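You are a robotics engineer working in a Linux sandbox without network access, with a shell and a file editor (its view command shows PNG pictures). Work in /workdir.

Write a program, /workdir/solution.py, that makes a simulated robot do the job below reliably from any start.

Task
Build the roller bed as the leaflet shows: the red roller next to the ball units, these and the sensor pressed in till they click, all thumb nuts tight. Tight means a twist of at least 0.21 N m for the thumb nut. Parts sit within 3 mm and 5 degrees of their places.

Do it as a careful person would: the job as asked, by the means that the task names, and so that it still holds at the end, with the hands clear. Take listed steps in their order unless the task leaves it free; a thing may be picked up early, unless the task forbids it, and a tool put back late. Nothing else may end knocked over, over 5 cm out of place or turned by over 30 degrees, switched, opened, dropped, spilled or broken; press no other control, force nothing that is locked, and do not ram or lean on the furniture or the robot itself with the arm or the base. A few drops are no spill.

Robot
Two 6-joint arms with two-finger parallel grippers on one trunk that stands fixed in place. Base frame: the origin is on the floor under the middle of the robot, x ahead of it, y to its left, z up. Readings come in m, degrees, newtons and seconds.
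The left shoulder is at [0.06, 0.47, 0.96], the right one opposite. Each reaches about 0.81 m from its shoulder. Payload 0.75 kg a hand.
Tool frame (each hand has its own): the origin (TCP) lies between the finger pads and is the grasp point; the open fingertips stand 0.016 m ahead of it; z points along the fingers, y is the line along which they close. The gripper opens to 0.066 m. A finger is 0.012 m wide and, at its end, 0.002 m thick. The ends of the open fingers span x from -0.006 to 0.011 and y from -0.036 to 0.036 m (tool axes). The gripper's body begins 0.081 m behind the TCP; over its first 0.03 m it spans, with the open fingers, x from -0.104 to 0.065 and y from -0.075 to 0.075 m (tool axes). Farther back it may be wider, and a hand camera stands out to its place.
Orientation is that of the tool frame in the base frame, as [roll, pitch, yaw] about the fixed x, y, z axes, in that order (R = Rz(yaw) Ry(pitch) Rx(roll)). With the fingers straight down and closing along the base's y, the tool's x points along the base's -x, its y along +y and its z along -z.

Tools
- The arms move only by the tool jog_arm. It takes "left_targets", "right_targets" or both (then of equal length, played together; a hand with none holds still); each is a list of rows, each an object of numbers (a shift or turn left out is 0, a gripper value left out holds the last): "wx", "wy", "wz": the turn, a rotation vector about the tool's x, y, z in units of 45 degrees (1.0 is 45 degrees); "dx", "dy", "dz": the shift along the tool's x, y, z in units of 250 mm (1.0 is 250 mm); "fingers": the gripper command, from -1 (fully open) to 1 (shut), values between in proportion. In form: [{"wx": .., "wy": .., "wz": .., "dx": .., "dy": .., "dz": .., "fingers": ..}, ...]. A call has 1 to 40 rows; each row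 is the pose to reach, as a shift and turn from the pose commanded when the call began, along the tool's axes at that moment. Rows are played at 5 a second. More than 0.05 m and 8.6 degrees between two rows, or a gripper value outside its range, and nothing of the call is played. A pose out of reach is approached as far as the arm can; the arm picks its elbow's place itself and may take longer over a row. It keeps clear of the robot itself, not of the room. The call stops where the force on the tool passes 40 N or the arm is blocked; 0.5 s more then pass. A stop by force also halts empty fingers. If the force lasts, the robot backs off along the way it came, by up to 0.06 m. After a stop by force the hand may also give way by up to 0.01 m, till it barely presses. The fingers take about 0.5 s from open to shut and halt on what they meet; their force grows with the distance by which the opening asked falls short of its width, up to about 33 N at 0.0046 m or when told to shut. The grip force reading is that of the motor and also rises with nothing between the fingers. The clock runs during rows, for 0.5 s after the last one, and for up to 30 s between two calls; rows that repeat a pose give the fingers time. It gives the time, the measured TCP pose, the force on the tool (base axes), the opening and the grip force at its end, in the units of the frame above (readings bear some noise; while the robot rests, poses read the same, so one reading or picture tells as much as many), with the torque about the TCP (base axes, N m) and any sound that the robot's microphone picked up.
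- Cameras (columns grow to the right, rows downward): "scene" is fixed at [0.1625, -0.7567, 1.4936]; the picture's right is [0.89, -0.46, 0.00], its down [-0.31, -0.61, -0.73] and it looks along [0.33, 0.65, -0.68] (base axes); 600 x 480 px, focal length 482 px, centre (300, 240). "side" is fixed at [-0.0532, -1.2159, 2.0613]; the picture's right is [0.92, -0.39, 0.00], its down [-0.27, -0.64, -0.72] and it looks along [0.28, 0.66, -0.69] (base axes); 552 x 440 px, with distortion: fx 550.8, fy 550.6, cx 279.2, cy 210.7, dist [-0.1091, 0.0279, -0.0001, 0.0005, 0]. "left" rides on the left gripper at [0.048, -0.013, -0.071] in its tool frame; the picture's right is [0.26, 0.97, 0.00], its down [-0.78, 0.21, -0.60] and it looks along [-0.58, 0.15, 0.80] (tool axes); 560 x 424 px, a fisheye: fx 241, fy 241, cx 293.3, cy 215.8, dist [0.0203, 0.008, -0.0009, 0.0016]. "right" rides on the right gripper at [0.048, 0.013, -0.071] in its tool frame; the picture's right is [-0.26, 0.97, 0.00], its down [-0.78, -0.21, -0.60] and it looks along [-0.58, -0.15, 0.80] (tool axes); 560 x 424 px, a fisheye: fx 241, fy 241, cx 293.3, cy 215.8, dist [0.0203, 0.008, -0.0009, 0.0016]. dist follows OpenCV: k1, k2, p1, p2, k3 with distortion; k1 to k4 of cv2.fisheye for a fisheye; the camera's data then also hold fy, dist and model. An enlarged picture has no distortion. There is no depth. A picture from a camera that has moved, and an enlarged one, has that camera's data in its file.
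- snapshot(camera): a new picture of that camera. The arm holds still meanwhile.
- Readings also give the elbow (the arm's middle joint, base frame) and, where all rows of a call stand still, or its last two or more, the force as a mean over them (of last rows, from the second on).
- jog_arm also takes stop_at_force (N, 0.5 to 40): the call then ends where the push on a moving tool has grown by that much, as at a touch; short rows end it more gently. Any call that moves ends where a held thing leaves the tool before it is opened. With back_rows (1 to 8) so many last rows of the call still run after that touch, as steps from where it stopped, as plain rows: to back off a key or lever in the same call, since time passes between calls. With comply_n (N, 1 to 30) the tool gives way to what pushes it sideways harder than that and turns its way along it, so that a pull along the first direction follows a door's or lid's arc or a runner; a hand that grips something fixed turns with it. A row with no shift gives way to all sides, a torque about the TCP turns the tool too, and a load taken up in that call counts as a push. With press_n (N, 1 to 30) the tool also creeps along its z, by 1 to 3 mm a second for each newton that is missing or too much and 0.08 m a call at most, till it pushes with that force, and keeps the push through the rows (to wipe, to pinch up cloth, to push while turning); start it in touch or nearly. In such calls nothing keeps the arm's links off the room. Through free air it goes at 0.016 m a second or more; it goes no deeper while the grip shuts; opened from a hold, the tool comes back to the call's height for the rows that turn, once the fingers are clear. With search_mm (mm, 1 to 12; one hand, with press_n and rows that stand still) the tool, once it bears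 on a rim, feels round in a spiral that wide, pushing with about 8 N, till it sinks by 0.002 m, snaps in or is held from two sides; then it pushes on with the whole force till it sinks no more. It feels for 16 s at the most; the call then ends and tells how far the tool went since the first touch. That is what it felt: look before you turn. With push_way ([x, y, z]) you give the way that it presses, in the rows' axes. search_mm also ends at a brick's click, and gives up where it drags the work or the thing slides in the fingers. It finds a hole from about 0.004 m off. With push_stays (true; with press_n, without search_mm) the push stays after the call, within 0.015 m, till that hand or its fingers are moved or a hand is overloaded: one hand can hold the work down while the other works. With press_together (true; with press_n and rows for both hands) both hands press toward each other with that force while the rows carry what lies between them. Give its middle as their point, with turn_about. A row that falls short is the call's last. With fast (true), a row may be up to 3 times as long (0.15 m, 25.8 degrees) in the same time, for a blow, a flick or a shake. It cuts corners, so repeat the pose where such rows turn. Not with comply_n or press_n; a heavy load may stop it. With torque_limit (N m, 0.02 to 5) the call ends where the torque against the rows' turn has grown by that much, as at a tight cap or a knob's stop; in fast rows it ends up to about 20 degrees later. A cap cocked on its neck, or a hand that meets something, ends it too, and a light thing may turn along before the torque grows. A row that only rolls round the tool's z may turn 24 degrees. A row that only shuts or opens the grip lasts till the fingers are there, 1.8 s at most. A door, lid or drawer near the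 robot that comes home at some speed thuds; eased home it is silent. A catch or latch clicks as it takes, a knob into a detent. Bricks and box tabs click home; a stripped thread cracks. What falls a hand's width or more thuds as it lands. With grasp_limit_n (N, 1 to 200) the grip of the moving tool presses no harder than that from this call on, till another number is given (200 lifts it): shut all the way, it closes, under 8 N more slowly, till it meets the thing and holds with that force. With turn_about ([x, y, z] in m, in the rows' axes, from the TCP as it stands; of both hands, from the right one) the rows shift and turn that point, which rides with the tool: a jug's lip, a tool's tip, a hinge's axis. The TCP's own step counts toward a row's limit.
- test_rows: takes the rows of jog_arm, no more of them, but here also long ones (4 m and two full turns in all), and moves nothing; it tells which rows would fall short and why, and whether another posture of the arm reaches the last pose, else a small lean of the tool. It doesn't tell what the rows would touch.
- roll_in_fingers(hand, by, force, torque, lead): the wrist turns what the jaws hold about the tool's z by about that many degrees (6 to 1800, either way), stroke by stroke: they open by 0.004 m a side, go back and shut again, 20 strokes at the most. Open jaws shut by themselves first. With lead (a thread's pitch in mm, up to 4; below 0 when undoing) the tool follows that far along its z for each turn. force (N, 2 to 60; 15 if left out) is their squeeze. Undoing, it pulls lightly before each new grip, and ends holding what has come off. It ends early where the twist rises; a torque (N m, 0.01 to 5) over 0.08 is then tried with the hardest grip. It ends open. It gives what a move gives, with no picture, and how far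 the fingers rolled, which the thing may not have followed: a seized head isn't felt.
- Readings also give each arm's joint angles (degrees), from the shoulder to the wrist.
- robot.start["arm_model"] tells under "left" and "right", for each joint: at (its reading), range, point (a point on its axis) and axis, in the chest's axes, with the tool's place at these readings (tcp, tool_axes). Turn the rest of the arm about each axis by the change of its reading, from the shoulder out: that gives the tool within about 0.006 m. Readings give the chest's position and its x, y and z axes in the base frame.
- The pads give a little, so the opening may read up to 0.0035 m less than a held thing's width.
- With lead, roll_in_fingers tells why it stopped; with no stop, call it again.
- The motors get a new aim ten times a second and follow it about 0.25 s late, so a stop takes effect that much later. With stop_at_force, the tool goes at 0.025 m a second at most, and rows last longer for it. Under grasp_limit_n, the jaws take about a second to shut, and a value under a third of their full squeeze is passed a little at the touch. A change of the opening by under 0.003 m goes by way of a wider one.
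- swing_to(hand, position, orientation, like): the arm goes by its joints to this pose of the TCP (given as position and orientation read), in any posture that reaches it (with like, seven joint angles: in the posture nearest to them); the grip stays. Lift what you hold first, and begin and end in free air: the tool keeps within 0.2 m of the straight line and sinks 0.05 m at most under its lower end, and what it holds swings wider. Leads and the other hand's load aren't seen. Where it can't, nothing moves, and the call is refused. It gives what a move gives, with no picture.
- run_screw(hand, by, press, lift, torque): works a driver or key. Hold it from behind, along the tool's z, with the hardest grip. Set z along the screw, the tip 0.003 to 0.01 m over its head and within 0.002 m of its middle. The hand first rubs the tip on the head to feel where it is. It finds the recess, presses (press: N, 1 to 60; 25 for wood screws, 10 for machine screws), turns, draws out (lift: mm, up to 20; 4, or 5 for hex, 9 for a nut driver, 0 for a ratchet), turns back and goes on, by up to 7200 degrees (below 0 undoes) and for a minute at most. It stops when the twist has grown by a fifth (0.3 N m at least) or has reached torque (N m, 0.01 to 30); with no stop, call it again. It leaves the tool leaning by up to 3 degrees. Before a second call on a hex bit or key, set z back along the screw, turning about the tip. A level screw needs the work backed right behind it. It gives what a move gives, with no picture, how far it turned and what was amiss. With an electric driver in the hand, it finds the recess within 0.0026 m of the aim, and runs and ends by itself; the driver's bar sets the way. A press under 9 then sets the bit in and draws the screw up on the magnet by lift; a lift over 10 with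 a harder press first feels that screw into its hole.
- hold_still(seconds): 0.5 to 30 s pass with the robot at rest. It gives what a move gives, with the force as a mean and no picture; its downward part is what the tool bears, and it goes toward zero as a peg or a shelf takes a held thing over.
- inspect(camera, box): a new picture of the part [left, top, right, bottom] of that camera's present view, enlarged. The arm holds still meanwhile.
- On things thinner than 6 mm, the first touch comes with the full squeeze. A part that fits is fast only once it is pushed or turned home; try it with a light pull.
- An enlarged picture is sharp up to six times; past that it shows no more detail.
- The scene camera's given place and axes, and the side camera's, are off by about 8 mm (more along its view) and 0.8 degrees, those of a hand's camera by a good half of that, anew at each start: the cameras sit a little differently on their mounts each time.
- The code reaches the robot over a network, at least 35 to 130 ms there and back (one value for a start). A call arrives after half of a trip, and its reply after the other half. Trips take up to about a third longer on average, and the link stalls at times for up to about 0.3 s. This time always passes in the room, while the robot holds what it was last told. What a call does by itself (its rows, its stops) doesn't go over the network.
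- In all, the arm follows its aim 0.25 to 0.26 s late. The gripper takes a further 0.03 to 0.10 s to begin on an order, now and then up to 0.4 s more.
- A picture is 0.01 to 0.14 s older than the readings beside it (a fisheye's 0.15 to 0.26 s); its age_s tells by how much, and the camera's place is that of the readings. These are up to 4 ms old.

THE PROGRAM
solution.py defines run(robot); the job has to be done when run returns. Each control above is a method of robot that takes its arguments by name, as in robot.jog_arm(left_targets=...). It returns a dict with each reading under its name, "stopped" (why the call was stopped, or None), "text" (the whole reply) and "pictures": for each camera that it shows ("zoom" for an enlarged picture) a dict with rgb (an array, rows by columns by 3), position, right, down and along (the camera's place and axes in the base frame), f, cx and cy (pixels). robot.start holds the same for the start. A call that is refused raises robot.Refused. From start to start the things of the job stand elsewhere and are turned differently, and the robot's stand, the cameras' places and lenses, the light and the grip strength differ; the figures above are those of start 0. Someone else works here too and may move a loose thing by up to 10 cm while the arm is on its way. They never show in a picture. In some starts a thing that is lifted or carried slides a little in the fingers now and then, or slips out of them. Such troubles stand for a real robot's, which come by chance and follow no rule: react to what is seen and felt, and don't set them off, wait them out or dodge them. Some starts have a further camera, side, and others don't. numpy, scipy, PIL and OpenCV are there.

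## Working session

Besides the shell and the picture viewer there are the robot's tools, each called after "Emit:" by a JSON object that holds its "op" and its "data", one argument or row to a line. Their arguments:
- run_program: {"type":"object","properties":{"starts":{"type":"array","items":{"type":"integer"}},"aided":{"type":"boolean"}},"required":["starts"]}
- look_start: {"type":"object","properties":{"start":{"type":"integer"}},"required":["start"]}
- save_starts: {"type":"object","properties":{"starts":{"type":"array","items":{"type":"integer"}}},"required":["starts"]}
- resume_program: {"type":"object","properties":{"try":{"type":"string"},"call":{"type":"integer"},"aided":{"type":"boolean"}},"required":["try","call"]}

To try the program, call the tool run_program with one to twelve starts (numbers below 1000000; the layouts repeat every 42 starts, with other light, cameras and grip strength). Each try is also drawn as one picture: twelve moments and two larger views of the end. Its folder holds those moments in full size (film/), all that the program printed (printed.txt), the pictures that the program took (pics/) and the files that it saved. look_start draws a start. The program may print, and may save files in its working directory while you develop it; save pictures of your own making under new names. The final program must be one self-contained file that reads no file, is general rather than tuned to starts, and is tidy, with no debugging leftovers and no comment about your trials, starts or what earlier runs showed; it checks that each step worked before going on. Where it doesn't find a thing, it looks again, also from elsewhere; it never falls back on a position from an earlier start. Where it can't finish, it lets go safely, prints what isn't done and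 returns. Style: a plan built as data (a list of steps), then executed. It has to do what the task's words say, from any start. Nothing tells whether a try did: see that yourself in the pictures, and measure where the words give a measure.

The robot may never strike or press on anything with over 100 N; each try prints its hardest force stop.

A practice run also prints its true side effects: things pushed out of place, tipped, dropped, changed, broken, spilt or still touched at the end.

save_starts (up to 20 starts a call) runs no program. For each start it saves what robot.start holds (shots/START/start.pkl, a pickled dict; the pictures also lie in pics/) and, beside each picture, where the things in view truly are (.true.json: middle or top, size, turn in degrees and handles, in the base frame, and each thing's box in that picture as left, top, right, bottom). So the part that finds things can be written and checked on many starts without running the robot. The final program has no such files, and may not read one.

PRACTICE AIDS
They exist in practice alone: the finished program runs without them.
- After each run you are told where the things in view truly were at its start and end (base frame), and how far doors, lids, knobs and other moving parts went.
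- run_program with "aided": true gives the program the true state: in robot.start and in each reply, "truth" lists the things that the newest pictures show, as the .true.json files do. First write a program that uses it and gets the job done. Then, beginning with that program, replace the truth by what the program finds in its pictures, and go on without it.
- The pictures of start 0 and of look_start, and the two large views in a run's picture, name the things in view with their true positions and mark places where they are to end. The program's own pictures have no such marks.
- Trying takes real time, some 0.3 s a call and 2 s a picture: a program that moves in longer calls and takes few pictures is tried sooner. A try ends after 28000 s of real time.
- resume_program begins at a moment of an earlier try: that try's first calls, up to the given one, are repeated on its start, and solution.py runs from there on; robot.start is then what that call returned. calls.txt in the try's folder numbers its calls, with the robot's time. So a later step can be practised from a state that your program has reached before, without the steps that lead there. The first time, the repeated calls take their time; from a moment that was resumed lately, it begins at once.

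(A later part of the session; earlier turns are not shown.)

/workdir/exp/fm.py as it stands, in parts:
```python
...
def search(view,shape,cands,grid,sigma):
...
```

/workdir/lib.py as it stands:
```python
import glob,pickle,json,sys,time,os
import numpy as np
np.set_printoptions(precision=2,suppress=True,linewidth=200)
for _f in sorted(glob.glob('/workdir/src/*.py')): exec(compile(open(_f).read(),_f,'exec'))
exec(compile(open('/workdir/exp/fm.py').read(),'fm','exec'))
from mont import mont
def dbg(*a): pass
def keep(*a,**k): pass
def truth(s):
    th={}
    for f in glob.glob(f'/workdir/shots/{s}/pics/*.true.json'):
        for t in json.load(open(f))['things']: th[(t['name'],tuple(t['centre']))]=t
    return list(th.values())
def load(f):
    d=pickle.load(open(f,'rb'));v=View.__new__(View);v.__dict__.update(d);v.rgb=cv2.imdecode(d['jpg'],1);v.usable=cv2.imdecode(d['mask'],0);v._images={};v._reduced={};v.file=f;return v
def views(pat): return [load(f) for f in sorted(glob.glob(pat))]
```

```bash
cd /workdir && sed -n 261,450p src/i_skills.py; cat src/j_main.py; cat dev.py; cat exp/x0.py
```

```text
        return False

    def confirm(self, thing, seat):
        if not self.sits(thing, seat):
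            raise Trouble(f"the {thing.kind.name} does not sit right")
        self.build_in(thing, seat)

    def begun(self, kind, seat):
        """The small part that stands on a seat without being fast yet, if there is one."""
        goal = self.frame @ seat.pose
        return next((t for t in self.loose(kind) if norm((t.pose - goal)[:2, 3]) < 6 * MM and t.pose[2, 2] > 0.97), None)

    def on_bed(self, thing):
        own = apply(inv(self.frame) @ thing.pose, thing.kind.skin) / MM
        return bool(thing.kind.width) and np.any((np.abs(own[:, 0]) < 160) & (np.abs(own[:, 1]) < 78))

    def choose(self, kind, seat):
        """Picks the part for a seat, takes whatever else lies loose on the frame off it, and studies the part."""
        if not self.loose(kind):
            self.survey(self.frame[:3, 3])
        if not self.loose(kind):
            raise Trouble(f"no {kind.name} is to be found")
        goal = (self.frame @ seat.pose)[:3, 3]
        thing = min(self.loose(kind), key=lambda t: t.tries - 3 * self.on_bed(t)
                    + (t.middle[0] if kind is RAIL else norm(t.middle - goal)))
        thing.tries += 1
        for other in self.loose():
            if other is not thing and other.kind is not RAIL and self.on_bed(other):
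                self.study(other)
                if self.on_bed(other):
                    self.bring(other, self.stations(other))
        self.study(thing)
        return thing

    def fit_peg(self, kind, seat):
        peg = self.begun(kind, seat)
        if peg is None or peg.tries % 3 == 2:
            peg = self.choose(kind, seat)
            self.bring(peg, [seat])
        if not peg.built_in:
            peg.tries += 1
            self.press_from_above(peg, seat)

    def press_from_above(self, peg, seat):
        """Presses a peg home with the fingertips on its top."""
        self.astray, opening = peg, 6 * MM
        if not self.sits(peg, seat, 6 * MM):
            raise Trouble(f"the {peg.kind.name} is not in its hole")
        top, arm = apply(self.frame @ seat.pose, peg.kind.high * UP), self.right
        turns = [leaning(azimuth * DEG, lean * DEG) for azimuth in range(0, 360, 10) for lean in range(0, 31, 5)]
        poses = np.array([pinch(top - turn[:, 2] * 2.5 * MM, turn) for turn in turns])
        T = poses[np.argmin(self.effort(arm, poses) + [9 * (self.hand_room(P, opening) < -3 * MM) for P in poses])]
        self.travel(arm, shifted(T, 0.04 * UP), opening)
        glide({arm: shifted(T, 8 * MM * UP)}, 0.03)
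        settle({arm: shifted(T, 8 * MM * UP)})
        arm.heard_click = False
        glide({arm: T}, 0.012)
        self.press(arm, T, (6, 12, 18, 24))
        if arm.heard_click:
            self.build_in(peg, seat)
        self.let_go({arm: opening})
        if not peg.built_in:
            raise Trouble(f"the {peg.kind.name} does not click")

    def fit_roller(self, kind, seat):
        roller = self.choose(kind, seat)
        self.bring(roller, [seat], [slot(x) for x in SLOTS if x * MM < seat.pose[0, 3] - MM])
        self.confirm(roller, seat)

    def fit_rail(self, kind, seat):
        rail = self.choose(kind, seat)
        for may_slide in (True, True, False):
            if rail.pose[:3, 0] @ self.frame[:3, 0] < 0:
                rail.pose = rail.pose @ pose(turn=rot_z(np.pi))
            start, goal = rail.pose, self.frame @ seat.pose
            grips = {arm: self.rail_grip(arm, rail, [start, goal]) for arm in self.arms}
            cost = sum(cost for cost, _, _ in grips.values())
            if cost < 14 or not may_slide or not self.slide_clear(rail, goal, cost):
                break
            self.study(rail)
        if cost == np.inf:
            raise Trouble("there is no room to grip the rail")
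        self.pick(rail, {arm: (start @ grip, opening) for arm, (_, grip, opening) in grips.items()})
        over = shifted(goal, (seat.ledges[0] + 0.014) * UP)
        for T in (pose(np.r_[start[:2, 3], over[2, 3]], rot_z(heading(start[:, 0]))), over):
            glide({arm: T @ grip for arm, (_, grip, _) in grips.items()}, 0.07)
        self.thread_in(rail, {arm: goal @ grip for arm, (_, grip, _) in grips.items()}, seat)
        self.let_go({arm: opening + 4 * MM for arm, (_, _, opening) in grips.items()})
        self.confirm(rail, seat)

    def slide_clear(self, rail, seated, cost_now):
        """Slides a rail with one hand to where two can grip it better. Tells whether there was such a place."""
        along, across = (inv(self.frame) @ rail.pose)[:2, 3]
        places = []
        for y, x in itertools.product((0.135, 0.15, 0.18, 0.21), (0, along, -0.05, 0.05)):
            goal = self.frame @ pose((x, np.sign(across) * y, 0))
            way = twist_between(rail.pose, goal)
            swept = np.vstack([apply(nudged(rail.pose, way * k), RAIL.skin) for k in (0.4, 0.7, 1)])
            if self.gaps(swept + 5 * MM * UP, [rail]).min() > 2 * MM:
                poses = [goal @ pose((0, off * MM, 0)) for off in (-5, 5)] + [seated]
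                cost = sum(self.rail_grip(arm, rail, poses)[0] for arm in self.arms) * 2 / 3 + 8 * norm(way[:3])
                places += [(cost, goal)] * bool(cost < cost_now - 4)
        for _, goal in sorted(places, key=lambda place: place[0])[:4]:
            grips = {arm: self.rail_grip(arm, rail, [rail.pose, goal], (0, -12, 12, -20, 20)) for arm in self.arms}
            arm, (cost, grip, opening) = min(grips.items(), key=lambda item: item[1][0])
            if cost < np.inf:
                dbg("slide", (inv(self.frame) @ rail.pose)[:2, 3] / MM, (inv(self.frame) @ goal)[:2, 3] / MM)
                self.grasp(rail, {arm: (rail.pose @ grip, opening)})
                glide({arm: goal @ grip}, 0.03)
                self.let_go({arm: opening})
                return True
        return False

    def fit_nut(self, kind, seat):
        nut = self.begun(kind, seat)
        if nut is None:
            nut = self.choose(kind, seat)
            self.bring(nut, [Seat(seat.pose[:3, 3] / MM + THREAD * UP, None, [STUD_TOP - NUT_SEAT - THREAD])])
        self.tighten(nut, seat)
        self.confirm(nut, seat)

    def tighten(self, nut, seat):
        """Runs a nut down its stud in long strokes, then turns it in short slow ones till the torque is there."""
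        def tool(spin, sunk=0.0):
            return pose(nut.pose[:3, 3] - sunk * UP, rot_z(spin * DEG)) @ grip

        def spin_now():
            middle = (first + last) / 2
            return middle + wrap(heading((arm.tool @ inv(grip))[:, 0]) / DEG - middle, 360)

        def arc(end, pace, pitch=0.0):
            spins = np.linspace(spin_now(), end, 2 + int(abs(end - spin_now()) / pace))
            return [arm.joints_for(tool(spin, (spins[0] - spin) / 360 * pitch)) for spin in spins[1:]]

        def look():
            fit = self.close_look(arm, nut, 3 * MM, spread_of(2, 3, 2, 20))
            if fit.score < 0.4 or norm((fit.pose - self.frame @ seat.pose)[:2, 3]) > 5 * MM:
                self.astray = nut
                raise Trouble("the nut is not on its stud")
            nut.pose = pose(fit.pose[:3, 3], rot_z(heading(fit.pose[:, 0])))
            return heading(fit.pose[:, 0]) / DEG

        self.astray, opening = None, NUT.width + 12 * MM
        arm, grip, last, first = self.strokes(nut, self.frame @ seat.pose)
        nut.pose = pose(np.r_[(self.frame @ seat.pose)[:2, 3], nut.pose[2, 3]])
        self.travel(arm, backed(tool(last), 0.03), opening)
        look()
        glide({arm: tool(last)}, 0.03)
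        phase, turned, slow, stops, slips = look(), 0.0, 0, 0, 0
        for _ in range(200):
            start = last + SHORT_STROKE if slow else first
            move({arm: arm.along(arc(start, 15), opening, rest=2)}, fast=True)
            settle({arm: tool(start)}, 1.0 * MM, 1.5 * MM, 4 if slow else 2)
            set_fingers([arm], 0.0)
            high = (nut.pose - self.frame @ seat.pose)[2, 3] > 4.5 * MM
            path = arm.along(arc(last, 2.5 if slow else 8, THREAD_PITCH), 0.0, pushing(3 * high), rest=2)
            limit = SNUG_TORQUE if not slow else TIGHT_TORQUE if slips > 1 else FIRM_TORQUE
            reason = play({arm: path[:-1]}, torque_limit=limit) or ""
            stopped = "torque" in reason or "twist" in reason
            turn = start - spin_now()
            dbg("stroke %.0f of %.0f" % (turn, start - last), limit, stopped, arm.miss(tool(spin_now())) / MM, arm.force, arm.torque, "%.1f" % (arm.opening / MM), arm.reply[arm.hand + "_grasp_force"])
            set_fingers([arm], opening)
            arm.anchor()
            before, phase = phase, look()
            slipped = abs(wrap(before - turn - phase, 360 / LOBES)) > 10
            dbg("nut", "%.1f" % wrap(before - turn - phase, 45), (inv(self.frame) @ nut.pose - seat.pose)[:3, 3] / MM, true_of(self, nut))
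            stops = stops + 1 if slow and stopped else stops * slipped
            slips += bool(slow and slipped and not stopped)
            slow, turned = 4 if stopped or slipped else max(slow - 1, 0), turned + turn
            if stops == 2:
                return self.let_go({arm: opening})
            if turned > 360 * (THREAD + 5) or slips > 8:
                break
        raise Trouble("the nut does not come tight")

    def recover(self, seats):
        """After a mishap: frees the hands, seeks what went astray and makes sure of the rollers."""
        self.free_hands()
        thing, self.astray = self.astray, None
        if thing in self.loose():
            self.seek(thing)
        if thing and thing.kind not in SMALL and not any(t.kind is RAIL and t.built_in for t in self.things):
            for seat in seats:
                if seat.holder and seat.holder.kind in ROLLERS and not self.sits(seat.holder, seat):
                    seat.holder.built_in, seat.holder = False, None


# ---------------------------------------------------------------- the plan

ATTEMPTS = 10


class Step:
    """What is to be done, by which skill, with which kind of part, and where."""

    def __init__(self, name, skill, kind=None, seat=None):
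        self.name, self.skill, self.kind, self.seat = name, skill, kind, seat
        self.attempts, self.ran = 0, False

    @property
    def done(self):
        return self.seat.holder is not None if self.seat else self.ran

    def carry_out(self, fitter):
        self.attempts += 1
        self.skill(fitter, *((self.kind, self.seat) if self.seat else ()))
        self.ran = True


def make_plan():
    sides, ends = (("far", 1), ("near", -1)), (("left", -1), ("right", 1))
    return [
        Step("find the frame", Fitter.calibrate),
        Step("find the leaflet", Fitter.find_leaflet),
        Step("find the parts", Fitter.survey),
        Step("press in the sensor", Fitter.fit_peg, SENSOR, hole(0)),
        *(Step(f"press in the {name} ball unit", Fitter.fit_peg, BALL_UNIT, hole(side * HOLE_Y))
          for name, side in sides),
        Step("lay in the red roller", Fitter.fit_roller, RED_ROLLER, slot(SLOTS[0])),
        *(Step(f"lay in steel roller {k}", Fitter.fit_roller, STEEL_ROLLER, slot(x))
          for k, x in enumerate(SLOTS[1:], 1)),
        *(Step(f"put on the {name} guide rail", Fitter.fit_rail, RAIL,
               Seat((0, side * STUD_Y, WALL_TOP), None, [STUD_TOP - WALL_TOP, RAIL_HEIGHT])) for name, side in sides),
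        *(Step(f"tighten the {name} {which} thumb nut", Fitter.fit_nut, NUT,
               Seat((end * STUD_X, side * STUD_Y, NUT_SEAT))) for name, side in sides for which, end in ends),
    ]


def run(robot):
    robot = Spy(robot)
    fitter, plan = Fitter(robot), make_plan()
    mishaps = (Trouble, robot.Refused, ValueError, cv2.error)
    while step := next((step for step in plan if not step.done), None):
        if step.attempts == ATTEMPTS:
            break
        try:
            dbg("STEP", step.name)
            robot.fitter = fitter
            step.carry_out(fitter)
        except mishaps as mishap:
            print(f"{step.name}: {mishap}")
            dbg("TROUBLE", mishap, *([__import__("traceback").format_exc()] * (not isinstance(mishap, Trouble))))
            with contextlib.suppress(*mishaps):
                fitter.recover([step.seat for step in plan if step.seat])
    for withdraw in (fitter.free_hands, lambda: fitter.park(fitter.left), lambda: fitter.park(fitter.right)):
        with contextlib.suppress(*mishaps):
            withdraw()
    undone = [step.name for step in plan if not step.done]
    print("Not done: " + "; ".join(undone) if undone else "The roller bed is built.")
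import pickle,time,os
np.set_printoptions(precision=2,suppress=True,linewidth=200)
_LOG=open('log.txt','w');_NOW=[0,0]
def dbg(*a):
    print('[%d %.0f %.0f]'%(_NOW[0],_NOW[1],time.process_time()),*a,file=_LOG,flush=True)
class Spy:
    def __init__(s,robot):
        s._r=robot;s.start=dict(robot.start);s.Refused=robot.Refused;s.truth=list(robot.start.get('truth') or [])
        s.start['pictures']=dict(s.start.get('pictures') or {})
        for h in HANDS:
            if h not in s.start['pictures']: s.start['pictures'].update(s.snapshot(camera=h)['pictures'])
    def __getattr__(s,name):
        f=getattr(s._r,name)
        def call(**k):
            _NOW[0]+=1;r=f(**k);_NOW[1]=r.get('time',_NOW[1])
            if r.get('truth'): s.truth=r['truth']
            if r.get('stopped'): dbg('STOPPED',name,r['stopped'])
            for l in r['text'].split('\n'):
                if 'sound' in l or 'heard' in l: dbg('SOUND',l)
            return r
        return call
_VIEWS=[0]
def keep(view,tag,**extra):
    os.makedirs('v',exist_ok=True);_VIEWS[0]+=1
    d={k:v for k,v in view.__dict__.items() if not k.startswith('_') and k not in('rgb','usable')}
    d.update(extra,jpg=cv2.imencode('.jpg',view.rgb,[cv2.IMWRITE_JPEG_QUALITY,97,cv2.IMWRITE_JPEG_SAMPLING_FACTOR,cv2.IMWRITE_JPEG_SAMPLING_FACTOR_444])[1],mask=cv2.imencode('.png',view.usable)[1],call=_NOW[0])
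    pickle.dump(d,open('v/%03d_%s.pkl'%(_VIEWS[0],tag),'wb'))
KINDS={'steel roller':STEEL_ROLLER,'brake roller':RED_ROLLER,'guide rail':RAIL,'ball unit':BALL_UNIT,'pallet sensor':SENSOR,'thumb nut':NUT,'roller rest':REST,'nut board':BOARD}
NAMES={id(globals()[k]):k for k in 'FRAME BOARD REST LEAFLET SENSOR BALL_UNIT NUT RED_ROLLER STEEL_ROLLER RAIL'.split()}
def from_truth(ts):
    out=[]
    for t in ts:
        k=KINDS.get(t['name'])
        if k is None: continue
        R=rot_z(t['yaw']*DEG)
        if 'roller' in t['name'] and k is not REST: R=R@rot_x(np.pi/2)
        out.append(Thing(k,pose(np.array(t['centre'])-R@k.middle,R)))
    return out
def tw(A,B): return twist_between(A,B)*np.repeat([1000,1/DEG],3)
START=int(os.getcwd().split('start')[-1]) if 'start' in os.getcwd() else -1
def true_of(f,thing):
    for a,(t,h) in f.held.items(): t.pose=a.tool@h
    c=[t for t in f.robot.truth if KINDS.get(t['name']) is thing.kind and norm(t['centre']-thing.middle)<0.03]
    return ['%s y%.0f t%s'%(np.round(apply(inv(f.frame),t['centre'])*1000),t['yaw'],t.get('tilt')) for t in c]
```

```bash
cd /workdir && cat lg rng sc.py | head -60; ls runs | tail -12; for s in 169 171 180 182; do echo == $s; grep -E "STEP|TROUBLE|STOPPED" runs/018_start$s/log.txt | grep -v "torque\|twist" | cut -c1-150; done
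```

```text
#!/bin/sh
# lg run start [grep -v pattern]
grep -v -E "${3:-NOTHING}" /workdir/runs/$1_start$2/log.txt | sed -E 's/ +/ /g; s/\[ /[/g; s/ \]/]/g; s/\. / /g; s/\.\]/]/g'
#!/bin/sh
# rng run start from to [exclude]
/workdir/lg $1 $2 "$5" | awk -v a=$3 -v b=$4 '{n=substr($1,2)+0} n>=a && n<=b' | cut -c1-${W:-150}
"""sc.py out cols size run:start:call,call : kept views by call number"""
from lib import *
out,cols,size=sys.argv[1],int(sys.argv[2]),int(sys.argv[3]);ims=[]
for p in sys.argv[4:]:
    r,s,n=p.split(':');want=[int(k) for k in n.split(',')]
    for f in sorted(glob.glob(f'runs/{r}_start{s}/v/*')):
        if pickle.load(open(f,'rb'))['call'] in want:
            v=load(f);it=[(globals()[k].shape,T) for k,T in getattr(v,'items',[])]
            im=draw(v,it if not os.environ.get('RAW') else [],size/v.rgb.shape[1]);cv2.putText(im,s+' '+os.path.basename(v.file)[:-4]+' c%d'%v.call,(3,12),0,0.4,(255,255,0));ims.append(im)
mont(ims,out,cols)
015_start11
015_start8
016_start8
017_start8
018_start169
018_start170
018_start171
018_start175
018_start177
018_start178
018_start180
018_start182
== 169
[0 0 1] STEP find the frame
[40 81 6] STEP find the leaflet
[42 88 7] STEP find the parts
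[79 142 33] STEP press in the sensor
[84 177 35] TROUBLE the sensor is not under the hand
[88 184 36] STEP press in the sensor
[173 339 52] STEP press in the far ball unit
[203 390 59] STEP press in the near ball unit
[233 438 64] STEP lay in the red roller
[240 450 66] TROUBLE things have been moved
[240 450 66] STEP lay in the red roller
[280 522 74] STOPPED jog_arm stopped in row 4 (right hand): the force on the tool passed its limit at 43 N (the readings are from after the stop); the
[280 522 74] TROUBLE stopped in row 4 (right hand): the force on the tool passed its limit at 43 N (the readings are from after the stop); the command
[281 524 74] STOPPED jog_arm stopped in row 3 (right hand): the force on the tool passed its limit at 40 N (the readings are from after the stop); the
[287 533 80] STEP lay in the red roller
[301 561 83] STOPPED jog_arm stopped in row 4 (right hand): the force on the tool passed its limit at 40 N (the readings are from after the stop); the
[301 561 83] TROUBLE stopped in row 4 (right hand): the force on the tool passed its limit at 40 N (the readings are from after the stop); the command
[302 563 83] STOPPED jog_arm stopped in row 5 (right hand): the force on the tool passed its limit at 40 N (the readings are from after the stop); the
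[308 572 91] STEP lay in the red roller
[318 597 95] STOPPED jog_arm stopped in row 3 (right hand): the force on the tool passed its limit at 40 N (the readings are from after the stop); the
[318 597 95] TROUBLE stopped in row 3 (right hand): the force on the tool passed its limit at 40 N (the readings are from after the stop); the command
[319 598 95] STOPPED jog_arm stopped in row 3 (right hand): the force on the tool passed its limit at 40 N (the readings are from after the stop); the
[325 607 101] STEP lay in the red roller
[336 632 105] STOPPED jog_arm stopped in row 3 (right hand): the force on the tool passed its limit at 40 N (the readings are from after the stop); th
[336 632 105] TROUBLE stopped in row 3 (right hand): the force on the tool passed its limit at 40 N (the readings are from after the stop); the comman
[337 633 105] STOPPED jog_arm stopped in row 3 (right hand): the force on the tool passed its limit at 40 N (the readings are from after the stop); th
[343 642 109] STEP lay in the red roller
[354 663 112] STOPPED jog_arm stopped in row 5 (right hand): the force on the tool passed its limit at 40 N (the readings are from after the stop); th
[354 663 112] TROUBLE stopped in row 5 (right hand): the force on the tool passed its limit at 40 N (the readings are from after the stop); the comman
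[357 667 112] STOPPED jog_arm stopped in row 5 (right hand): the force on the tool passed its limit at 40 N (the readings are from after the stop); th
[363 678 116] STEP lay in the red roller
[395 729 120] STEP lay in steel roller 1
[464 858 140] STEP lay in steel roller 2
[494 908 142] STEP lay in steel roller 3
[528 960 144] STEP lay in steel roller 4
[564 1021 147] STEP put on the far guide rail
[621 1118 149] STEP put on the near guide rail
[700 1234 155] STEP tighten the far left thumb nut
[971 1663 172] STEP tighten the far right thumb nut
[1233 2074 181] STEP tighten the near left thumb nut
[1392 2369 187] STEP tighten the near right thumb nut
== 171
[0 0 0] STEP find the frame
[40 83 6] STEP find the leaflet
[42 89 7] STEP find the parts
[79 148 38] STEP press in the sensor
[100 215 43] STEP press in the far ball unit
[129 262 48] STEP press in the near ball unit
[155 310 54] STEP lay in the red roller
[179 355 57] STEP lay in steel roller 1
[206 399 60] STEP lay in steel roller 2
[240 454 63] STEP lay in steel roller 3
[266 497 65] STEP lay in steel roller 4
[291 539 67] STEP put on the far guide rail
[349 629 69] STEP put on the near guide rail
[400 717 72] STEP tighten the far left thumb nut
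[551 1020 92] STEP tighten the far right thumb nut
[738 1347 98] STEP tighten the near left thumb nut
[891 1660 116] STEP tighten the near right thumb nut
== 180
[0 0 0] STEP find the frame
[40 89 5] STEP find the leaflet
[42 95 6] STEP find the parts
[79 154 32] STEP press in the sensor
[105 228 35] STEP press in the far ball unit
[117 249 39] STOPPED jog_arm stopped in row 8 (right hand): the held thing left the tool; the commanded pose is now the measured one
[117 249 39] TROUBLE stopped in row 8 (right hand): the held thing left the tool; the commanded pose is now the measured one
[158 355 111] STEP press in the far ball unit
[167 404 116] TROUBLE the fingers have missed the steel roller
[180 439 152] STEP press in the far ball unit
[219 528 156] STEP press in the near ball unit
[227 541 159] TROUBLE things have been moved
[227 541 159] STEP press in the near ball unit
[273 652 230] TROUBLE things have been moved
[273 652 230] STEP press in the near ball unit
[282 703 235] TROUBLE the fingers have missed the steel roller
[295 740 273] STEP press in the near ball unit
[303 778 276] TROUBLE things have been moved
[303 778 276] STEP press in the near ball unit
[311 793 278] TROUBLE things have been moved
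[311 793 278] STEP press in the near ball unit
[319 807 281] TROUBLE things have been moved
[319 807 281] STEP press in the near ball unit
[327 822 284] TROUBLE things have been moved
[327 822 284] STEP press in the near ball unit
[394 953 305] STEP lay in the red roller
[424 1012 308] STEP lay in steel roller 1
[431 1032 309] TROUBLE the steel roller is not where it was
[439 1053 320] STEP lay in steel roller 1
[445 1072 325] TROUBLE the steel roller is not under the hand
[489 1210 389] STEP lay in steel roller 1
[499 1239 397] TROUBLE the steel roller is not under the hand
[543 1384 475] STEP lay in steel roller 1
[556 1411 479] TROUBLE the fingers have missed the steel roller
[572 1476 515] STEP lay in steel roller 1
[615 1559 525] STEP lay in steel roller 2
[644 1611 529] STEP lay in steel roller 3
[682 1679 533] STEP lay in steel roller 4
[713 1734 536] STEP put on the far guide rail
[759 1807 538] STEP put on the near guide rail
[844 1949 554] STEP tighten the far left thumb nut
[990 2248 571] STEP tighten the far right thumb nut
[1171 2570 577] STEP tighten the near left thumb nut
[1315 2891 594] STEP tighten the near right thumb nut
== 182
[0 0 0] STEP find the frame
[40 85 6] STEP find the leaflet
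[42 91 7] STEP find the parts
[79 148 31] STEP press in the sensor
[104 213 34] STEP press in the far ball unit
[129 252 36] STEP press in the near ball unit
[182 358 50] STEP lay in the red roller
[219 430 56] STOPPED jog_arm stopped in row 3 (right hand): the force on the tool passed its limit at 40 N (the readings are from after the stop); the
[219 430 56] TROUBLE stopped in row 3 (right hand): the force on the tool passed its limit at 40 N (the readings are from after the stop); the command
[220 431 56] STOPPED jog_arm stopped in row 4 (right hand): the force on the tool passed its limit at 40 N (the readings are from after the stop); the
[226 441 60] STEP lay in the red roller
[268 509 65] STOPPED jog_arm stopped in row 8 (right hand): the force on the tool passed its limit at 40 N (the readings are from after the stop); the
[268 509 65] TROUBLE stopped in row 8 (right hand): the force on the tool passed its limit at 40 N (the readings are from after the stop); the command
[276 531 66] STEP lay in the red roller
[307 595 68] STEP lay in steel roller 1
[345 664 71] STEP lay in steel roller 2
[377 715 74] STEP lay in steel roller 3
[414 775 76] STEP lay in steel roller 4
[454 842 79] STEP put on the far guide rail
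[514 965 85] STEP put on the near guide rail
[575 1093 112] STEP tighten the far left thumb nut
[863 1559 131] STEP tighten the far right thumb nut
[1154 2032 138] STEP tighten the near left thumb nut
[1317 2350 152] STEP tighten the near right thumb nut
```

```bash
cd /workdir && W=200 ./rng 018 171 400 551 "sight|close " | head -120
```

```text
[400 717 72] seated? guide rail 0.95 [-0.57 0.47 1.4] 0.4
[400 717 72] STEP tighten the far left thumb nut
[403 726 75] study thumb nut 0.98 0.92 [0.8 -3.76 -2.53] [-0.01 0 1]
[404 726 85] leg thumb nut right 5 cost 0.3+0.3 then 3.0 [61.49 -189.52 -0.02] [0 0 1]
[408 746 85] at grip [0.14 0.04 0.87]
[409 747 85] shut [26.2]
[415 758 85] set down [0.28 -0.92 0.27] [-1.4 -4 1.6]
[420 772 87] study thumb nut 0.99 0.93 [0.3 -0.94 0.26] [-0.01 -0 1]
[421 772 88] leg thumb nut left 5 cost 0.3+0.2 then 0.0 [-150 72 65] [0 0 1]
[426 783 88] at grip [0.26 -0.4 0.18]
[427 785 88] shut [26.8]
[436 798 89] hover [0.13 -0.14 -0.24] ['[-154 69 83] y-30 t1']
[437 800 89] lowered [-0.34 -0.34 -0.17] [2.5 -1.2 -4]
[438 802 89] down [-0.58 -0.31 -0.06] [-1.1 0.8 -0.5]
[440 806 90] strokes left 1.4 slant 0 (240.0, 442.5)
[451 830 90] stroke 203 of 202 0.15 False [-0.47 -0.62 0.18] [12.8 -6.24 0.08] [0.3 0.39 0.04] 26.5 32.9
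[453 832 90] nut -1.0 [-0.18 0.26 5.8] ['[-154 70 73] y129 t0']
[460 848 90] stroke 202 of 202 0.15 False [-0.13 -0.72 0.59] [11.44 -5.96 -1.5] [0.26 0.2 0.02] 26.2 33.0
[462 850 90] nut 0.4 [-0.1 0.17 5.25] ['[-154 70 72] y-74 t0']
[468 864 90] stroke 203 of 202 0.15 False [0 -0.28 0.52] [11.61 -6.14 0.26] [0.18 0.13 0.07] 26.6 33.0
[470 866 90] nut -0.0 [-0.29 0.17 4.73] ['[-154 70 72] y83 t0']
[477 884 90] stroke 202 of 202 0.15 False [-0.16 -0.18 -1.99] [11.14 -5.8 1.51] [0.17 0.16 0] 26.8 33.1
[479 885 91] nut -1.7 [-0.27 0.13 4.02] ['[-154 70 71] y-117 t0']
[484 898 91] stroke 202 of 202 0.15 False [0.34 0.84 -0.05] [7.4 -4.31 -1.17] [-0.04 0.06 0.09] 26.3 33.0
[486 899 91] nut -1.7 [-0.48 0.39 3.58] ['[-154 70 71] y42 t0']
[491 913 91] stroke 202 of 202 0.15 False [0.57 0.86 0.22] [7.11 -4.08 -3.35] [-0.29 -0.21 0.07] 26.3 33.4
[493 914 91] nut 1.2 [-0.21 -0.05 3] ['[-154 70 70] y-161 t0']
[499 928 91] stroke 203 of 202 0.15 False [-0.02 0.16 0.16] [13.18 -6.71 -1.75] [0.14 0.47 0.07] 26.8 32.9
[501 929 91] nut -0.2 [-0.27 0.17 2.31] ['[-154 70 70] y-3 t0']
[508 947 91] stroke 202 of 202 0.15 False [-0.07 -0.1 1.23] [12.12 -5.72 -2.56] [0.27 0.31 -0.04] 26.7 33.0
[510 948 91] nut -1.3 [-0.26 0.17 1.6] ['[-154 70 69] y156 t0']
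[515 962 91] stroke 202 of 202 0.15 False [0.45 0.66 1.27] [15.3 -7.87 -3.23] [0.13 0.51 0.04] 26.2 32.8
[517 963 91] nut -0.7 [-0.17 0.14 1.18] ['[-154 70 68] y-46 t0']
[524 978 91] stroke 202 of 202 0.15 False [-0.08 -0.17 0.91] [14.24 -7.3 -2.79] [0.22 0.48 0.08] 26.5 33.0
[526 980 91] nut 0.7 [-0.16 0.22 0.9] ['[-154 70 68] y111 t0']
[531 993 91] STOPPED jog_arm stopped in row 23 (left hand): the torque grew by the amount asked; the commanded pose is now the measured one
[531 993 91] stroke 167 of 202 0.15 True [-0 -0.98 0.06] [-2.7 1.4 0] [0.06 -0.09 -0.25] 26.8 33.2
[534 995 92] nut -0.3 [-0.05 0.01 0.25] ['[-154 70 67] y-56 t0']
[537 1001 92] STOPPED jog_arm stopped in row 8 (left hand): the torque grew by the amount asked; the commanded pose is now the measured one
[537 1001 92] stroke 15 of 22 0.33 True [-0.37 -0.45 0] [-1.7 1.2 0.4] [0.19 0.14 -0.18] 26.2 32.9
[540 1004 92] nut -4.7 [-0.2 0.09 0.17] ['[-154 70 67] y-66 t0']
[543 1010 92] STOPPED jog_arm stopped in row 9 (left hand): the torque grew by the amount asked; the commanded pose is now the measured one
[543 1010 92] stroke 18 of 22 0.33 True [0.95 2.24 -1.13] [-0.4 0.1 0.3] [0.08 0.05 -0.06] 26.1 32.7
[546 1012 92] nut -15.2 [-0.35 0.04 0.14] ['[-154 70 67] y-69 t0']
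[551 1020 92] seated? thumb nut 0.89 [0.14 0.83 -0.5] 0.7
[551 1020 92] STEP tighten the far right thumb nut
```

```bash
cd /workdir && ls runs/018_start171; cat runs/018_start171/printed.txt | tail -30 | cut -c1-600; for s in 169 171 180 182; do echo == $s; ./lg 018 $s "sight|close " | grep -E "strokes|stroke .* (0.33|0.25|True)|seated\? thumb" -A1 | grep -E "strokes|stroke .* (0.33|0.25|True)|\] nut" | sed -E 's/\[[-0-9. ]+\] \[[-0-9. ]+\] \[([-0-9. ]+)\]/T[\1]/' | cut -c1-110; done
```

```text
calls.txt
film
film.png
log.txt
pics
printed.txt
solution.py
v
The roller bed is built.
== 169
[743 1318 168] strokes left 4.2 slant 40 (292.5, 360.0)
[808 1421 169] stroke 68 of 68 0.15 False T[0.14 -0.23 0.09] 26.4 33.1
[810 1422 169] nut 1.5 [-0.24 0.35 3.47] ['[-148 71 72] y12 t0']
[842 1472 170] stroke 68 of 68 0.15 False T[0.08 -0.29 0.11] 26.7 33.1
[844 1473 170] nut -0.8 [0.01 0.45 2.36] ['[-148 71 71] y28 t0']
[950 1636 172] stroke 2 of 68 0.15 True T[-0.22 -0.07 -0.26] 26.7 33.4
[953 1638 172] nut -6.6 [0.1 0.46 -0.39] ['[-148 71 68] y35 t0']
[956 1645 172] stroke 14 of 22 0.33 True T[-0.03 0.21 -0.21] 26.4 33.5
[959 1647 172] nut 0.1 [-0.12 0.32 -0.25] ['[-148 71 68] y21 t0']
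[963 1655 172] stroke 14 of 22 0.33 True T[-0.07 0.21 -0.25] 26.4 33.1
[966 1657 172] nut -11.4 [0.3 0.4 -0.69] ['[-148 71 68] y19 t0']
[999 1719 177] strokes right 3.6 slant 30 (352.5, 420.0)
[1191 2019 180] stroke 54 of 68 0.15 True T[-0.31 0.14 -0.26] 26.1 32.9
[1194 2021 180] nut -13.3 [-0.16 0.84 -0.13] ['[152 71 68] y-130 t0']
[1198 2031 180] stroke 21 of 22 0.33 False T[0.01 -0.04 0.26] 26.1 32.5
[1200 2032 180] nut -11.4 [-0.23 0.7 -0.36] ['[152 71 68] y-140 t0']
[1205 2042 180] stroke 21 of 22 0.33 False T[0.02 -0.05 0.21] 26.1 33.1
[1207 2043 181] nut -20.4 [0.17 0.86 -0.32] ['[152 71 68] y-141 t0']
[1211 2051 181] stroke 21 of 22 0.25 False T[0.27 -0.09 0.38] 26.1 33.0
[1213 2053 181] nut -20.5 [0.1 0.95 -0.21] ['[152 71 68] y-142 t0']
[1219 2061 181] stroke 2 of 22 0.25 True T[-0.13 0.15 -0.17] 26.7 32.9
[1222 2062 181] nut -2.0 [-0.38 0.69 -0.17] ['[152 71 68] y-142 t0']
[1225 2066 181] stroke 1 of 22 0.25 True T[-0.22 0.11 -0.22] 26.7 33.1
[1228 2068 181] nut -0.9 [-0.22 0.88 -0.27] ['[152 71 68] y-142 t0']
[1277 2142 185] strokes left 1.5 slant 0 (225.0, 427.5)
[1320 2236 186] stroke 203 of 202 0.15 False T[0.33 0.25 -0.01] 26.1 33.0
[1322 2237 186] nut 1.1 [-0.28 0.14 3.18] ['[-148 -73 72] y32 t0']
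[1358 2317 187] stroke 203 of 202 0.15 False T[-0.12 -0.21 0.07] 26.7 32.9
[1360 2318 187] nut 0.1 [-0.4 0.22 0.26] ['[-148 -73 69] y102 t0']
[1365 2332 187] stroke 166 of 202 0.15 True T[-0.04 0.08 -0.18] 26.4 33.3
[1368 2334 187] nut -5.6 [-0.48 -0.02 -0.24] ['[-148 -73 68] y-59 t0']
[1371 2341 187] stroke 21 of 22 0.33 False T[-0.01 -0.1 0.33] 26.7 32.5
[1373 2343 187] nut -3.7 [-0.48 0.06 -0.01] ['[-148 -73 68] y-75 t0']
[1378 2351 187] stroke 11 of 22 0.33 True T[0.3 0.3 -0.1] 26.1 32.8
[1381 2353 187] nut -10.5 [-0.46 -0.06 -0.31] ['[-148 -73 68] y-76 t0']
[1384 2359 187] stroke 14 of 22 0.33 True T[0.06 -0.05 -0.02] 26.4 32.9
[1387 2361 187] nut -12.3 [-0.53 0.12 -0.28] ['[-148 -73 68] y-78 t0']
[1417 2412 191] strokes right 1.4 slant 0 (270.0, 472.5)
[1502 2591 192] stroke 145 of 202 0.15 True T[-0.13 0.22 -0.16] 26.4 33.3
[1505 2593 192] nut 5.1 [0.02 0.24 -0.15] ['[152 -73 68] y-133 t0']
[1509 2601 192] stroke 11 of 22 0.33 True T[-0.17 0.48 -0.08] 26.7 32.5
[1512 2603 192] nut -2.1 [0.11 0.35 -0.08] ['[152 -73 68] y-143 t0']
[1516 2609 192] stroke 4 of 22 0.33 True T[-0.11 0.25 -0.25] 26.1 32.9
[1519 2610 192] nut -1.8 [0.09 0.23 0.08] ['[152 -73 68] y-145 t0']
== 171
[440 806 90] strokes left 1.4 slant 0 (240.0, 442.5)
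[531 993 91] stroke 167 of 202 0.15 True T[0.06 -0.09 -0.25] 26.8 33.2
[534 995 92] nut -0.3 [-0.05 0.01 0.25] ['[-154 70 67] y-56 t0']
[537 1001 92] stroke 15 of 22 0.33 True T[0.19 0.14 -0.18] 26.2 32.9
[540 1004 92] nut -4.7 [-0.2 0.09 0.17] ['[-154 70 67] y-66 t0']
[543 1010 92] stroke 18 of 22 0.33 True T[0.08 0.05 -0.06] 26.1 32.7
[546 1012 92] nut -15.2 [-0.35 0.04 0.14] ['[-154 70 67] y-69 t0']
[577 1064 95] strokes right 2.6 slant 30 (345.0, 457.5)
[671 1244 97] stroke 113 of 112 0.15 False T[0.36 -0.17 0.05] 26.2 32.7
[673 1245 97] nut 6.3 [0.34 0.52 1.16] ['[146 72 69] y122 t0']
[698 1295 98] stroke 22 of 112 0.15 True T[-0.11 -0.21 -0.34] 26.3 32.0
[701 1297 98] nut 1.7 [-0.37 -0.59 -0.29] ['[146 72 67] y3 t0']
[705 1306 98] stroke 22 of 22 0.33 False T[0.21 0.06 0.24] 26.2 33.1
[707 1307 98] nut -16.7 [0.3 0.63 -0.18] ['[146 72 67] y-2 t0']
[714 1320 98] stroke 22 of 22 0.33 False T[0.14 -0.06 0.2] 26.6 33.0
[716 1321 98] nut -17.7 [0.43 0.62 -0.14] ['[146 72 67] y-6 t0']
[720 1326 98] stroke 1 of 22 0.25 True T[-0.38 0.11 -0.29] 26.3 33.1
[723 1328 98] nut -0.5 [0.12 0.82 0] ['[146 72 67] y-7 t0']
[730 1338 98] stroke 1 of 22 0.25 True T[-0.47 0.13 -0.26] 26.2 32.9
[733 1340 98] nut -0.6 [0.29 0.75 0.1] ['[146 72 67] y-7 t0']
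[781 1433 113] strokes left 1.5 slant -5 (240.0, 442.5)
[853 1597 115] stroke 203 of 202 0.15 False T[0.32 0.33 0.07] 26.3 33.3
[855 1598 115] nut 2.0 [0.09 0.31 1.32] ['[-153 -74 68] y-12 t0']
[866 1628 115] stroke 150 of 202 0.15 True T[0.02 -0.07 -0.22] 26.8 33.2
[869 1630 115] nut -2.0 [0.04 0.16 0.24] ['[-153 -74 67] y-3 t0']
[872 1638 115] stroke 21 of 22 0.33 False T[-0.05 -0.05 0.3] 26.2 32.7
[874 1639 115] nut -11.5 [-0 0.47 0.31] ['[-153 -74 67] y-12 t0']
[877 1644 115] stroke 2 of 22 0.33 True T[-0.12 0 -0.15] 26.7 32.9
[880 1646 115] nut -0.4 [0.04 0.52 0.24] ['[-153 -74 67] y-14 t0']
[883 1650 115] stroke 5 of 22 0.33 True T[-0.05 -0.14 -0.2] 26.7 33.2
[886 1652 115] nut -1.0 [0.14 0.31 0.3] ['[-153 -74 67] y-18 t0']
[923 1722 123] strokes right 1.5 slant 0 (285.0, 487.5)
[1007 1916 124] stroke 163 of 202 0.15 True T[-0.31 0 -0.18] 26.2 33.5
[1010 1919 124] nut -1.6 [-0.03 0.13 -0.36] ['[147 -72 67] y7 t0']
[1014 1928 124] stroke 21 of 22 0.33 False T[0.05 -0.04 0.15] 26.4 32.9
[1016 1929 124] nut -11.0 [0.27 -0.15 -0.49] ['[147 -72 67] y-3 t0']
[1019 1933 124] stroke 5 of 22 0.33 True T[-0.22 0 -0.14] 26.4 32.7
[1022 1936 124] nut -0.5 [0.24 -0.14 -0.43] ['[147 -72 67] y-8 t0']
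[1026 1941 124] stroke 4 of 22 0.33 True T[-0.17 -0.14 -0.11] 26.2 33.1
[1029 1943 124] nut -2.8 [0.33 0.03 -0.4] ['[147 -72 67] y-9 t0']
== 180
[890 2045 569] strokes left 1.5 slant 0 (232.5, 435.0)
[969 2219 570] stroke 153 of 202 0.15 True T[0.05 0.3 -0.21] 26.1 31.2
[972 2221 570] nut -0.3 [-0.3 -0.19 -1.71] ['[-147 67 67] y-33 t0']
[975 2228 570] stroke 15 of 22 0.33 True T[-0.01 0.13 -0.14] 26.4 31.3
[978 2230 571] nut -5.0 [-0.29 -0.08 -0.62] ['[-147 67 67] y-43 t0']
[982 2238 571] stroke 15 of 22 0.33 True T[0.19 0.32 -0.06] 26.4 31.1
[985 2240 571] nut -14.9 [-0.43 -0.07 -0.74] ['[-147 67 67] y-43 t0']
[1018 2297 574] strokes right 2.3 slant 15 (345.0, 457.5)
[1136 2520 576] stroke 17 of 112 0.15 True T[-0.04 -0.36 -0.15] 26.4 31.0
[1139 2522 576] nut 3.6 [-0.32 -0.23 0.09] ['[153 66 67] y-172 t0']
[1144 2533 576] stroke 20 of 22 0.33 True T[-0.25 0.13 -0.14] 26.1 30.6
[1147 2535 576] nut -14.0 [0.25 0.21 -0.17] ['[153 66 67] y-178 t0']
[1152 2546 576] stroke 21 of 22 0.33 False T[-0.06 0 0.27] 26.1 31.2
[1154 2547 577] nut -19.7 [0.13 0.1 0.3] ['[153 66 67] y-179 t0']
[1157 2554 577] stroke 21 of 22 0.33 False T[0.12 -0.09 0.28] 26.1 31.0
[1159 2556 577] nut -20.0 [0.2 0.04 0.06] ['[153 66 67] y-180 t0']
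[1163 2561 577] stroke 2 of 22 0.25 True T[-0.13 0.16 -0.13] 26.7 31.4
[1166 2563 577] nut -1.9 [0.05 0.34 0.03] ['[153 66 67] y-180 t0']
[1214 2663 591] strokes left 1.5 slant -5 (225.0, 427.5)
[1295 2866 593] stroke 169 of 202 0.15 True T[-0.08 -0.02 -0.26] 26.1 31.3
[1298 2869 593] nut -2.3 [-0.02 0.2 -0.3] ['[-147 -77 67] y-146 t0']
[1301 2874 593] stroke 9 of 22 0.33 True T[-0.14 -0.28 -0.2] 26.7 31.6
[1304 2876 593] nut -1.5 [-0.08 0.25 -0.37] ['[-147 -77 67] y-154 t0']
[1307 2880 593] stroke 2 of 22 0.33 True T[-0.12 -0.09 -0.14] 26.4 31.3
[1310 2882 593] nut 0.5 [-0 -0.16 -0.05] ['[-147 -77 67] y-157 t0']
[1345 2942 597] strokes right 1.5 slant 0 (285.0, 487.5)
[1426 3135 599] stroke 173 of 202 0.15 True T[0.06 -0.16 -0.13] 26.1 31.0
[1429 3138 599] nut -9.3 [0.18 -0.18 -0.56] ['[152 -78 67] y-93 t0']
[1432 3143 599] stroke 11 of 22 0.33 True T[0.12 -0.21 -0.05] 26.4 31.1
[1435 3146 599] nut -0.0 [0.36 -0.34 -0.53] ['[152 -78 67] y-104 t0']
[1438 3153 599] stroke 15 of 22 0.33 True T[0.16 -0.23 -0.09] 26.4 31.0
[1441 3155 599] nut -10.2 [0.25 -0.19 -0.39] ['[152 -78 67] y-109 t0']
== 182
[627 1204 127] strokes left 3.6 slant 30 (300.0, 367.5)
[814 1494 130] stroke 69 of 68 0.15 False T[0.09 -0.37 0.09] 26.4 30.1
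[816 1496 130] nut 0.3 [0.29 0.42 1.17] ['[-146 71 67] y137 t0']
[838 1531 130] stroke 14 of 68 0.15 True T[-0.16 -0.21 -0.16] 26.4 30.0
[841 1533 131] nut -2.7 [-0.26 0.4 0.62] ['[-146 71 66] y-77 t0']
[848 1543 131] stroke 1 of 22 0.33 True T[0.01 0.32 -0.14] 26.7 30.0
[851 1545 131] nut -1.5 [0.05 0.72 0.76] ['[-146 71 66] y-77 t0']
[855 1551 131] stroke 2 of 22 0.33 True T[-0.02 0.24 -0.14] 26.7 30.0
[858 1553 131] nut -1.6 [-0.01 0.55 0.62] ['[-146 71 66] y-77 t0']
[912 1642 134] strokes right 4.3 slant 40 (0.0, 67.5)
[927 1668 134] stroke 68 of 68 0.15 False T[0.23 -0.06 0.16] 27.0 29.6
[929 1669 134] nut -0.1 [0.14 0.11 6.24] ['[154 67 72] y60 t0']
[1118 1984 138] stroke 62 of 68 0.15 True T[-0.13 0.13 -0.13] 26.4 30.3
[1121 1986 138] nut 2.2 [0.23 0.23 0.2] ['[154 67 66] y175 t0']
[1128 2000 138] stroke 21 of 22 0.33 False T[-0.17 -0.01 0.24] 26.1 30.6
[1130 2002 138] nut -13.2 [0.36 0.08 0.39] ['[154 67 66] y166 t0']
[1133 2009 138] stroke 22 of 22 0.33 False T[0.06 -0.06 0.26] 26.1 30.4
[1135 2010 138] nut -21.0 [0.37 0.17 0.37] ['[154 67 66] y166 t0']
[1139 2016 138] stroke 2 of 22 0.25 True T[-0.17 0.2 -0.15] 26.7 30.4
[1142 2018 138] nut -1.0 [0.19 0.04 0.35] ['[154 67 66] y166 t0']
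[1146 2024 138] stroke 1 of 22 0.25 True T[-0.19 0.15 -0.18] 26.7 30.5
[1149 2026 138] nut -1.0 [0.13 -0.19 0.23] ['[154 67 66] y166 t0']
[1196 2115 150] strokes left 1.5 slant 0 (232.5, 435.0)
[1207 2139 150] stroke 203 of 202 0.15 False T[0.38 0.25 0.03] 26.1 30.4
[1209 2140 150] nut 0.3 [0.61 -0.06 5.77] ['[-147 -74 72] y-112 t0']
[1285 2307 151] stroke 158 of 202 0.15 True T[0.1 0.15 -0.19] 26.4 30.0
[1288 2310 151] nut -7.1 [0.49 0.16 0.18] ['[-147 -74 66] y78 t0']
[1291 2318 151] stroke 21 of 22 0.33 False T[-0.04 -0.1 0.31] 26.1 30.1
[1293 2319 151] nut -10.3 [0.68 -0 0.21] ['[-147 -74 66] y68 t0']
[1298 2329 151] stroke 21 of 22 0.33 False T[0.12 0.35 0.22] 26.4 29.7
[1300 2330 151] nut -17.9 [0.43 0.05 0.25] ['[-147 -74 66] y65 t0']
[1303 2334 151] stroke 1 of 22 0.25 True T[-0.11 0.06 -0.1] 26.4 29.8
[1306 2337 152] nut -0.3 [0.56 0.03 0.55] ['[-147 -74 66] y64 t0']
[1309 2341 152] stroke 3 of 22 0.25 True T[0.03 0.14 -0.19] 26.7 30.3
[1312 2343 152] nut -2.1 [0.43 0.16 0.36] ['[-147 -74 66] y64 t0']
[1347 2400 155] strokes right 1.4 slant 0 (277.5, 480.0)
[1439 2603 157] stroke 163 of 202 0.15 True T[0.09 0.11 -0.23] 27.0 30.6
[1442 2605 157] nut -0.6 [0.06 -0.1 -0.23] ['[153 -77 67] y-102 t0']
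[1447 2613 157] stroke 6 of 22 0.33 True T[0.15 0.07 -0.08] 26.4 30.3
[1450 2615 157] nut -0.1 [0.14 -0.13 -0.31] ['[153 -77 67] y-108 t0']
[1454 2621 157] stroke 6 of 22 0.33 True T[-0.03 0.42 -0.17] 26.1 30.2
[1457 2623 157] nut -2.8 [-0.05 -0.23 -0.24] ['[153 -77 67] y-111 t0']
```

```bash
cd /workdir && cat > exp/nt.py <<'EOF'
import re,sys,glob
run=sys.argv[1]
for d in sorted(glob.glob(f'runs/{run}_start*')):
    L=open(d+'/log.txt').read().split('\n')
    y=None;tot=0;out=[];hist=[]
    def flush():
        if hist: print(d[5:],'total %.0f'%tot,'final yaw',y,' '.join(hist[-7:]))
    for l in L:
        if 'STEP' in l: flush();hist=[];tot=0;y=None
        m=re.search(r"y(-?\d+) t",l)
        if 'hover' in l and m: y=int(m.group(1))
        s=re.search(r'stroke (-?\d+) of (\d+) ([\d.]+) (True|False)',l)
        if s: last=s
        if '] nut' in l and m:
            n=int(m.group(1));t=int(last.group(1))
            if y is None: y=n+t
            dd=(y-n-t+180)%360-180+t
            tot+=dd;y=n;hist.append('%d/%d%s'%(dd,t,'*'+last.group(3) if last.group(4)=='True' else ''))
    flush()
EOF
python3 exp/nt.py 018; ls runs; grep -l "roll_in_fingers" runs/*/calls.txt | head
```

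```text
018_start169 total 2186 final yaw 19 69/68 68/68 68/68 60/67 -5/2*0.15 14/14*0.33 2/14*0.33
018_start169 total 2187 final yaw -142 67/68 41/54*0.15 10/21 1/21 1/21 0/2*0.25 0/1*0.25
018_start169 total 2201 final yaw -78 199/202 204/203 203/203 161/166*0.15 16/21 1/11*0.33 2/14*0.33
018_start169 total 2185 final yaw -145 202/202 203/202 201/202 203/202 150/145*0.15 10/11*0.33 2/4*0.33
018_start171 total 2199 final yaw -69 202/203 201/202 202/202 203/202 167/167*0.15 10/15*0.33 3/18*0.33
018_start171 total 2204 final yaw -7 114/113 113/113 23/22*0.15 5/22 4/22 1/1*0.25 0/1*0.25
018_start171 total 2185 final yaw -18 200/202 205/203 203/203 148/150*0.15 9/21 2/2*0.33 4/5*0.33
018_start171 total 2203 final yaw -9 203/202 203/202 202/203 162/163*0.15 10/21 5/5*0.33 1/4*0.33
018_start180 total 2181 final yaw -43 202/202 203/202 202/202 201/202 153/153*0.15 10/15*0.33 0/15*0.33
018_start180 total 2182 final yaw -180 112/112 112/112 21/17*0.15 6/20*0.33 1/21 1/21 0/2*0.25
018_start180 total 2196 final yaw -157 199/203 204/202 203/203 201/202 166/169*0.15 8/9*0.33 3/2*0.33
018_start180 total 2202 final yaw -109 202/202 200/202 203/202 203/202 164/173*0.15 11/11*0.33 5/15*0.33
018_start182 total 2189 final yaw -77 69/69 68/69 68/69 67/67 11/14*0.15 0/1*0.33 0/2*0.33
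018_start182 total 2189 final yaw 166 68/68 68/67 64/62*0.15 9/21 0/22 0/2*0.25 0/1*0.25
018_start182 total 2186 final yaw 64 204/203 202/202 151/158*0.15 10/21 3/21 1/1*0.25 0/3*0.25
018_start182 total 2196 final yaw -111 202/202 201/203 203/202 204/202 162/163*0.15 6/6*0.33 3/6*0.33
002_start0
003_start0
004_start0
004_start1
004_start2
005_start0
005_start12
005_start2
006_start0
006_start10
007_start0
008_start10
008_start2
008_start8
009_start8
010_start0
010_start100
010_start16
010_start58
011_start0
012_start16
012_start48
012_start58
012_start6
013_start85
013_start86
013_start87
013_start88
013_start90
013_start91
013_start92
013_start93
014_start136
014_start138
014_start139
014_start140
014_start143
014_start145
015_start0
015_start11
015_start8
016_start8
017_start8
018_start169
018_start170
018_start171
018_start175
018_start177
018_start178
018_start180
018_start182
runs/012_start16/calls.txt
```

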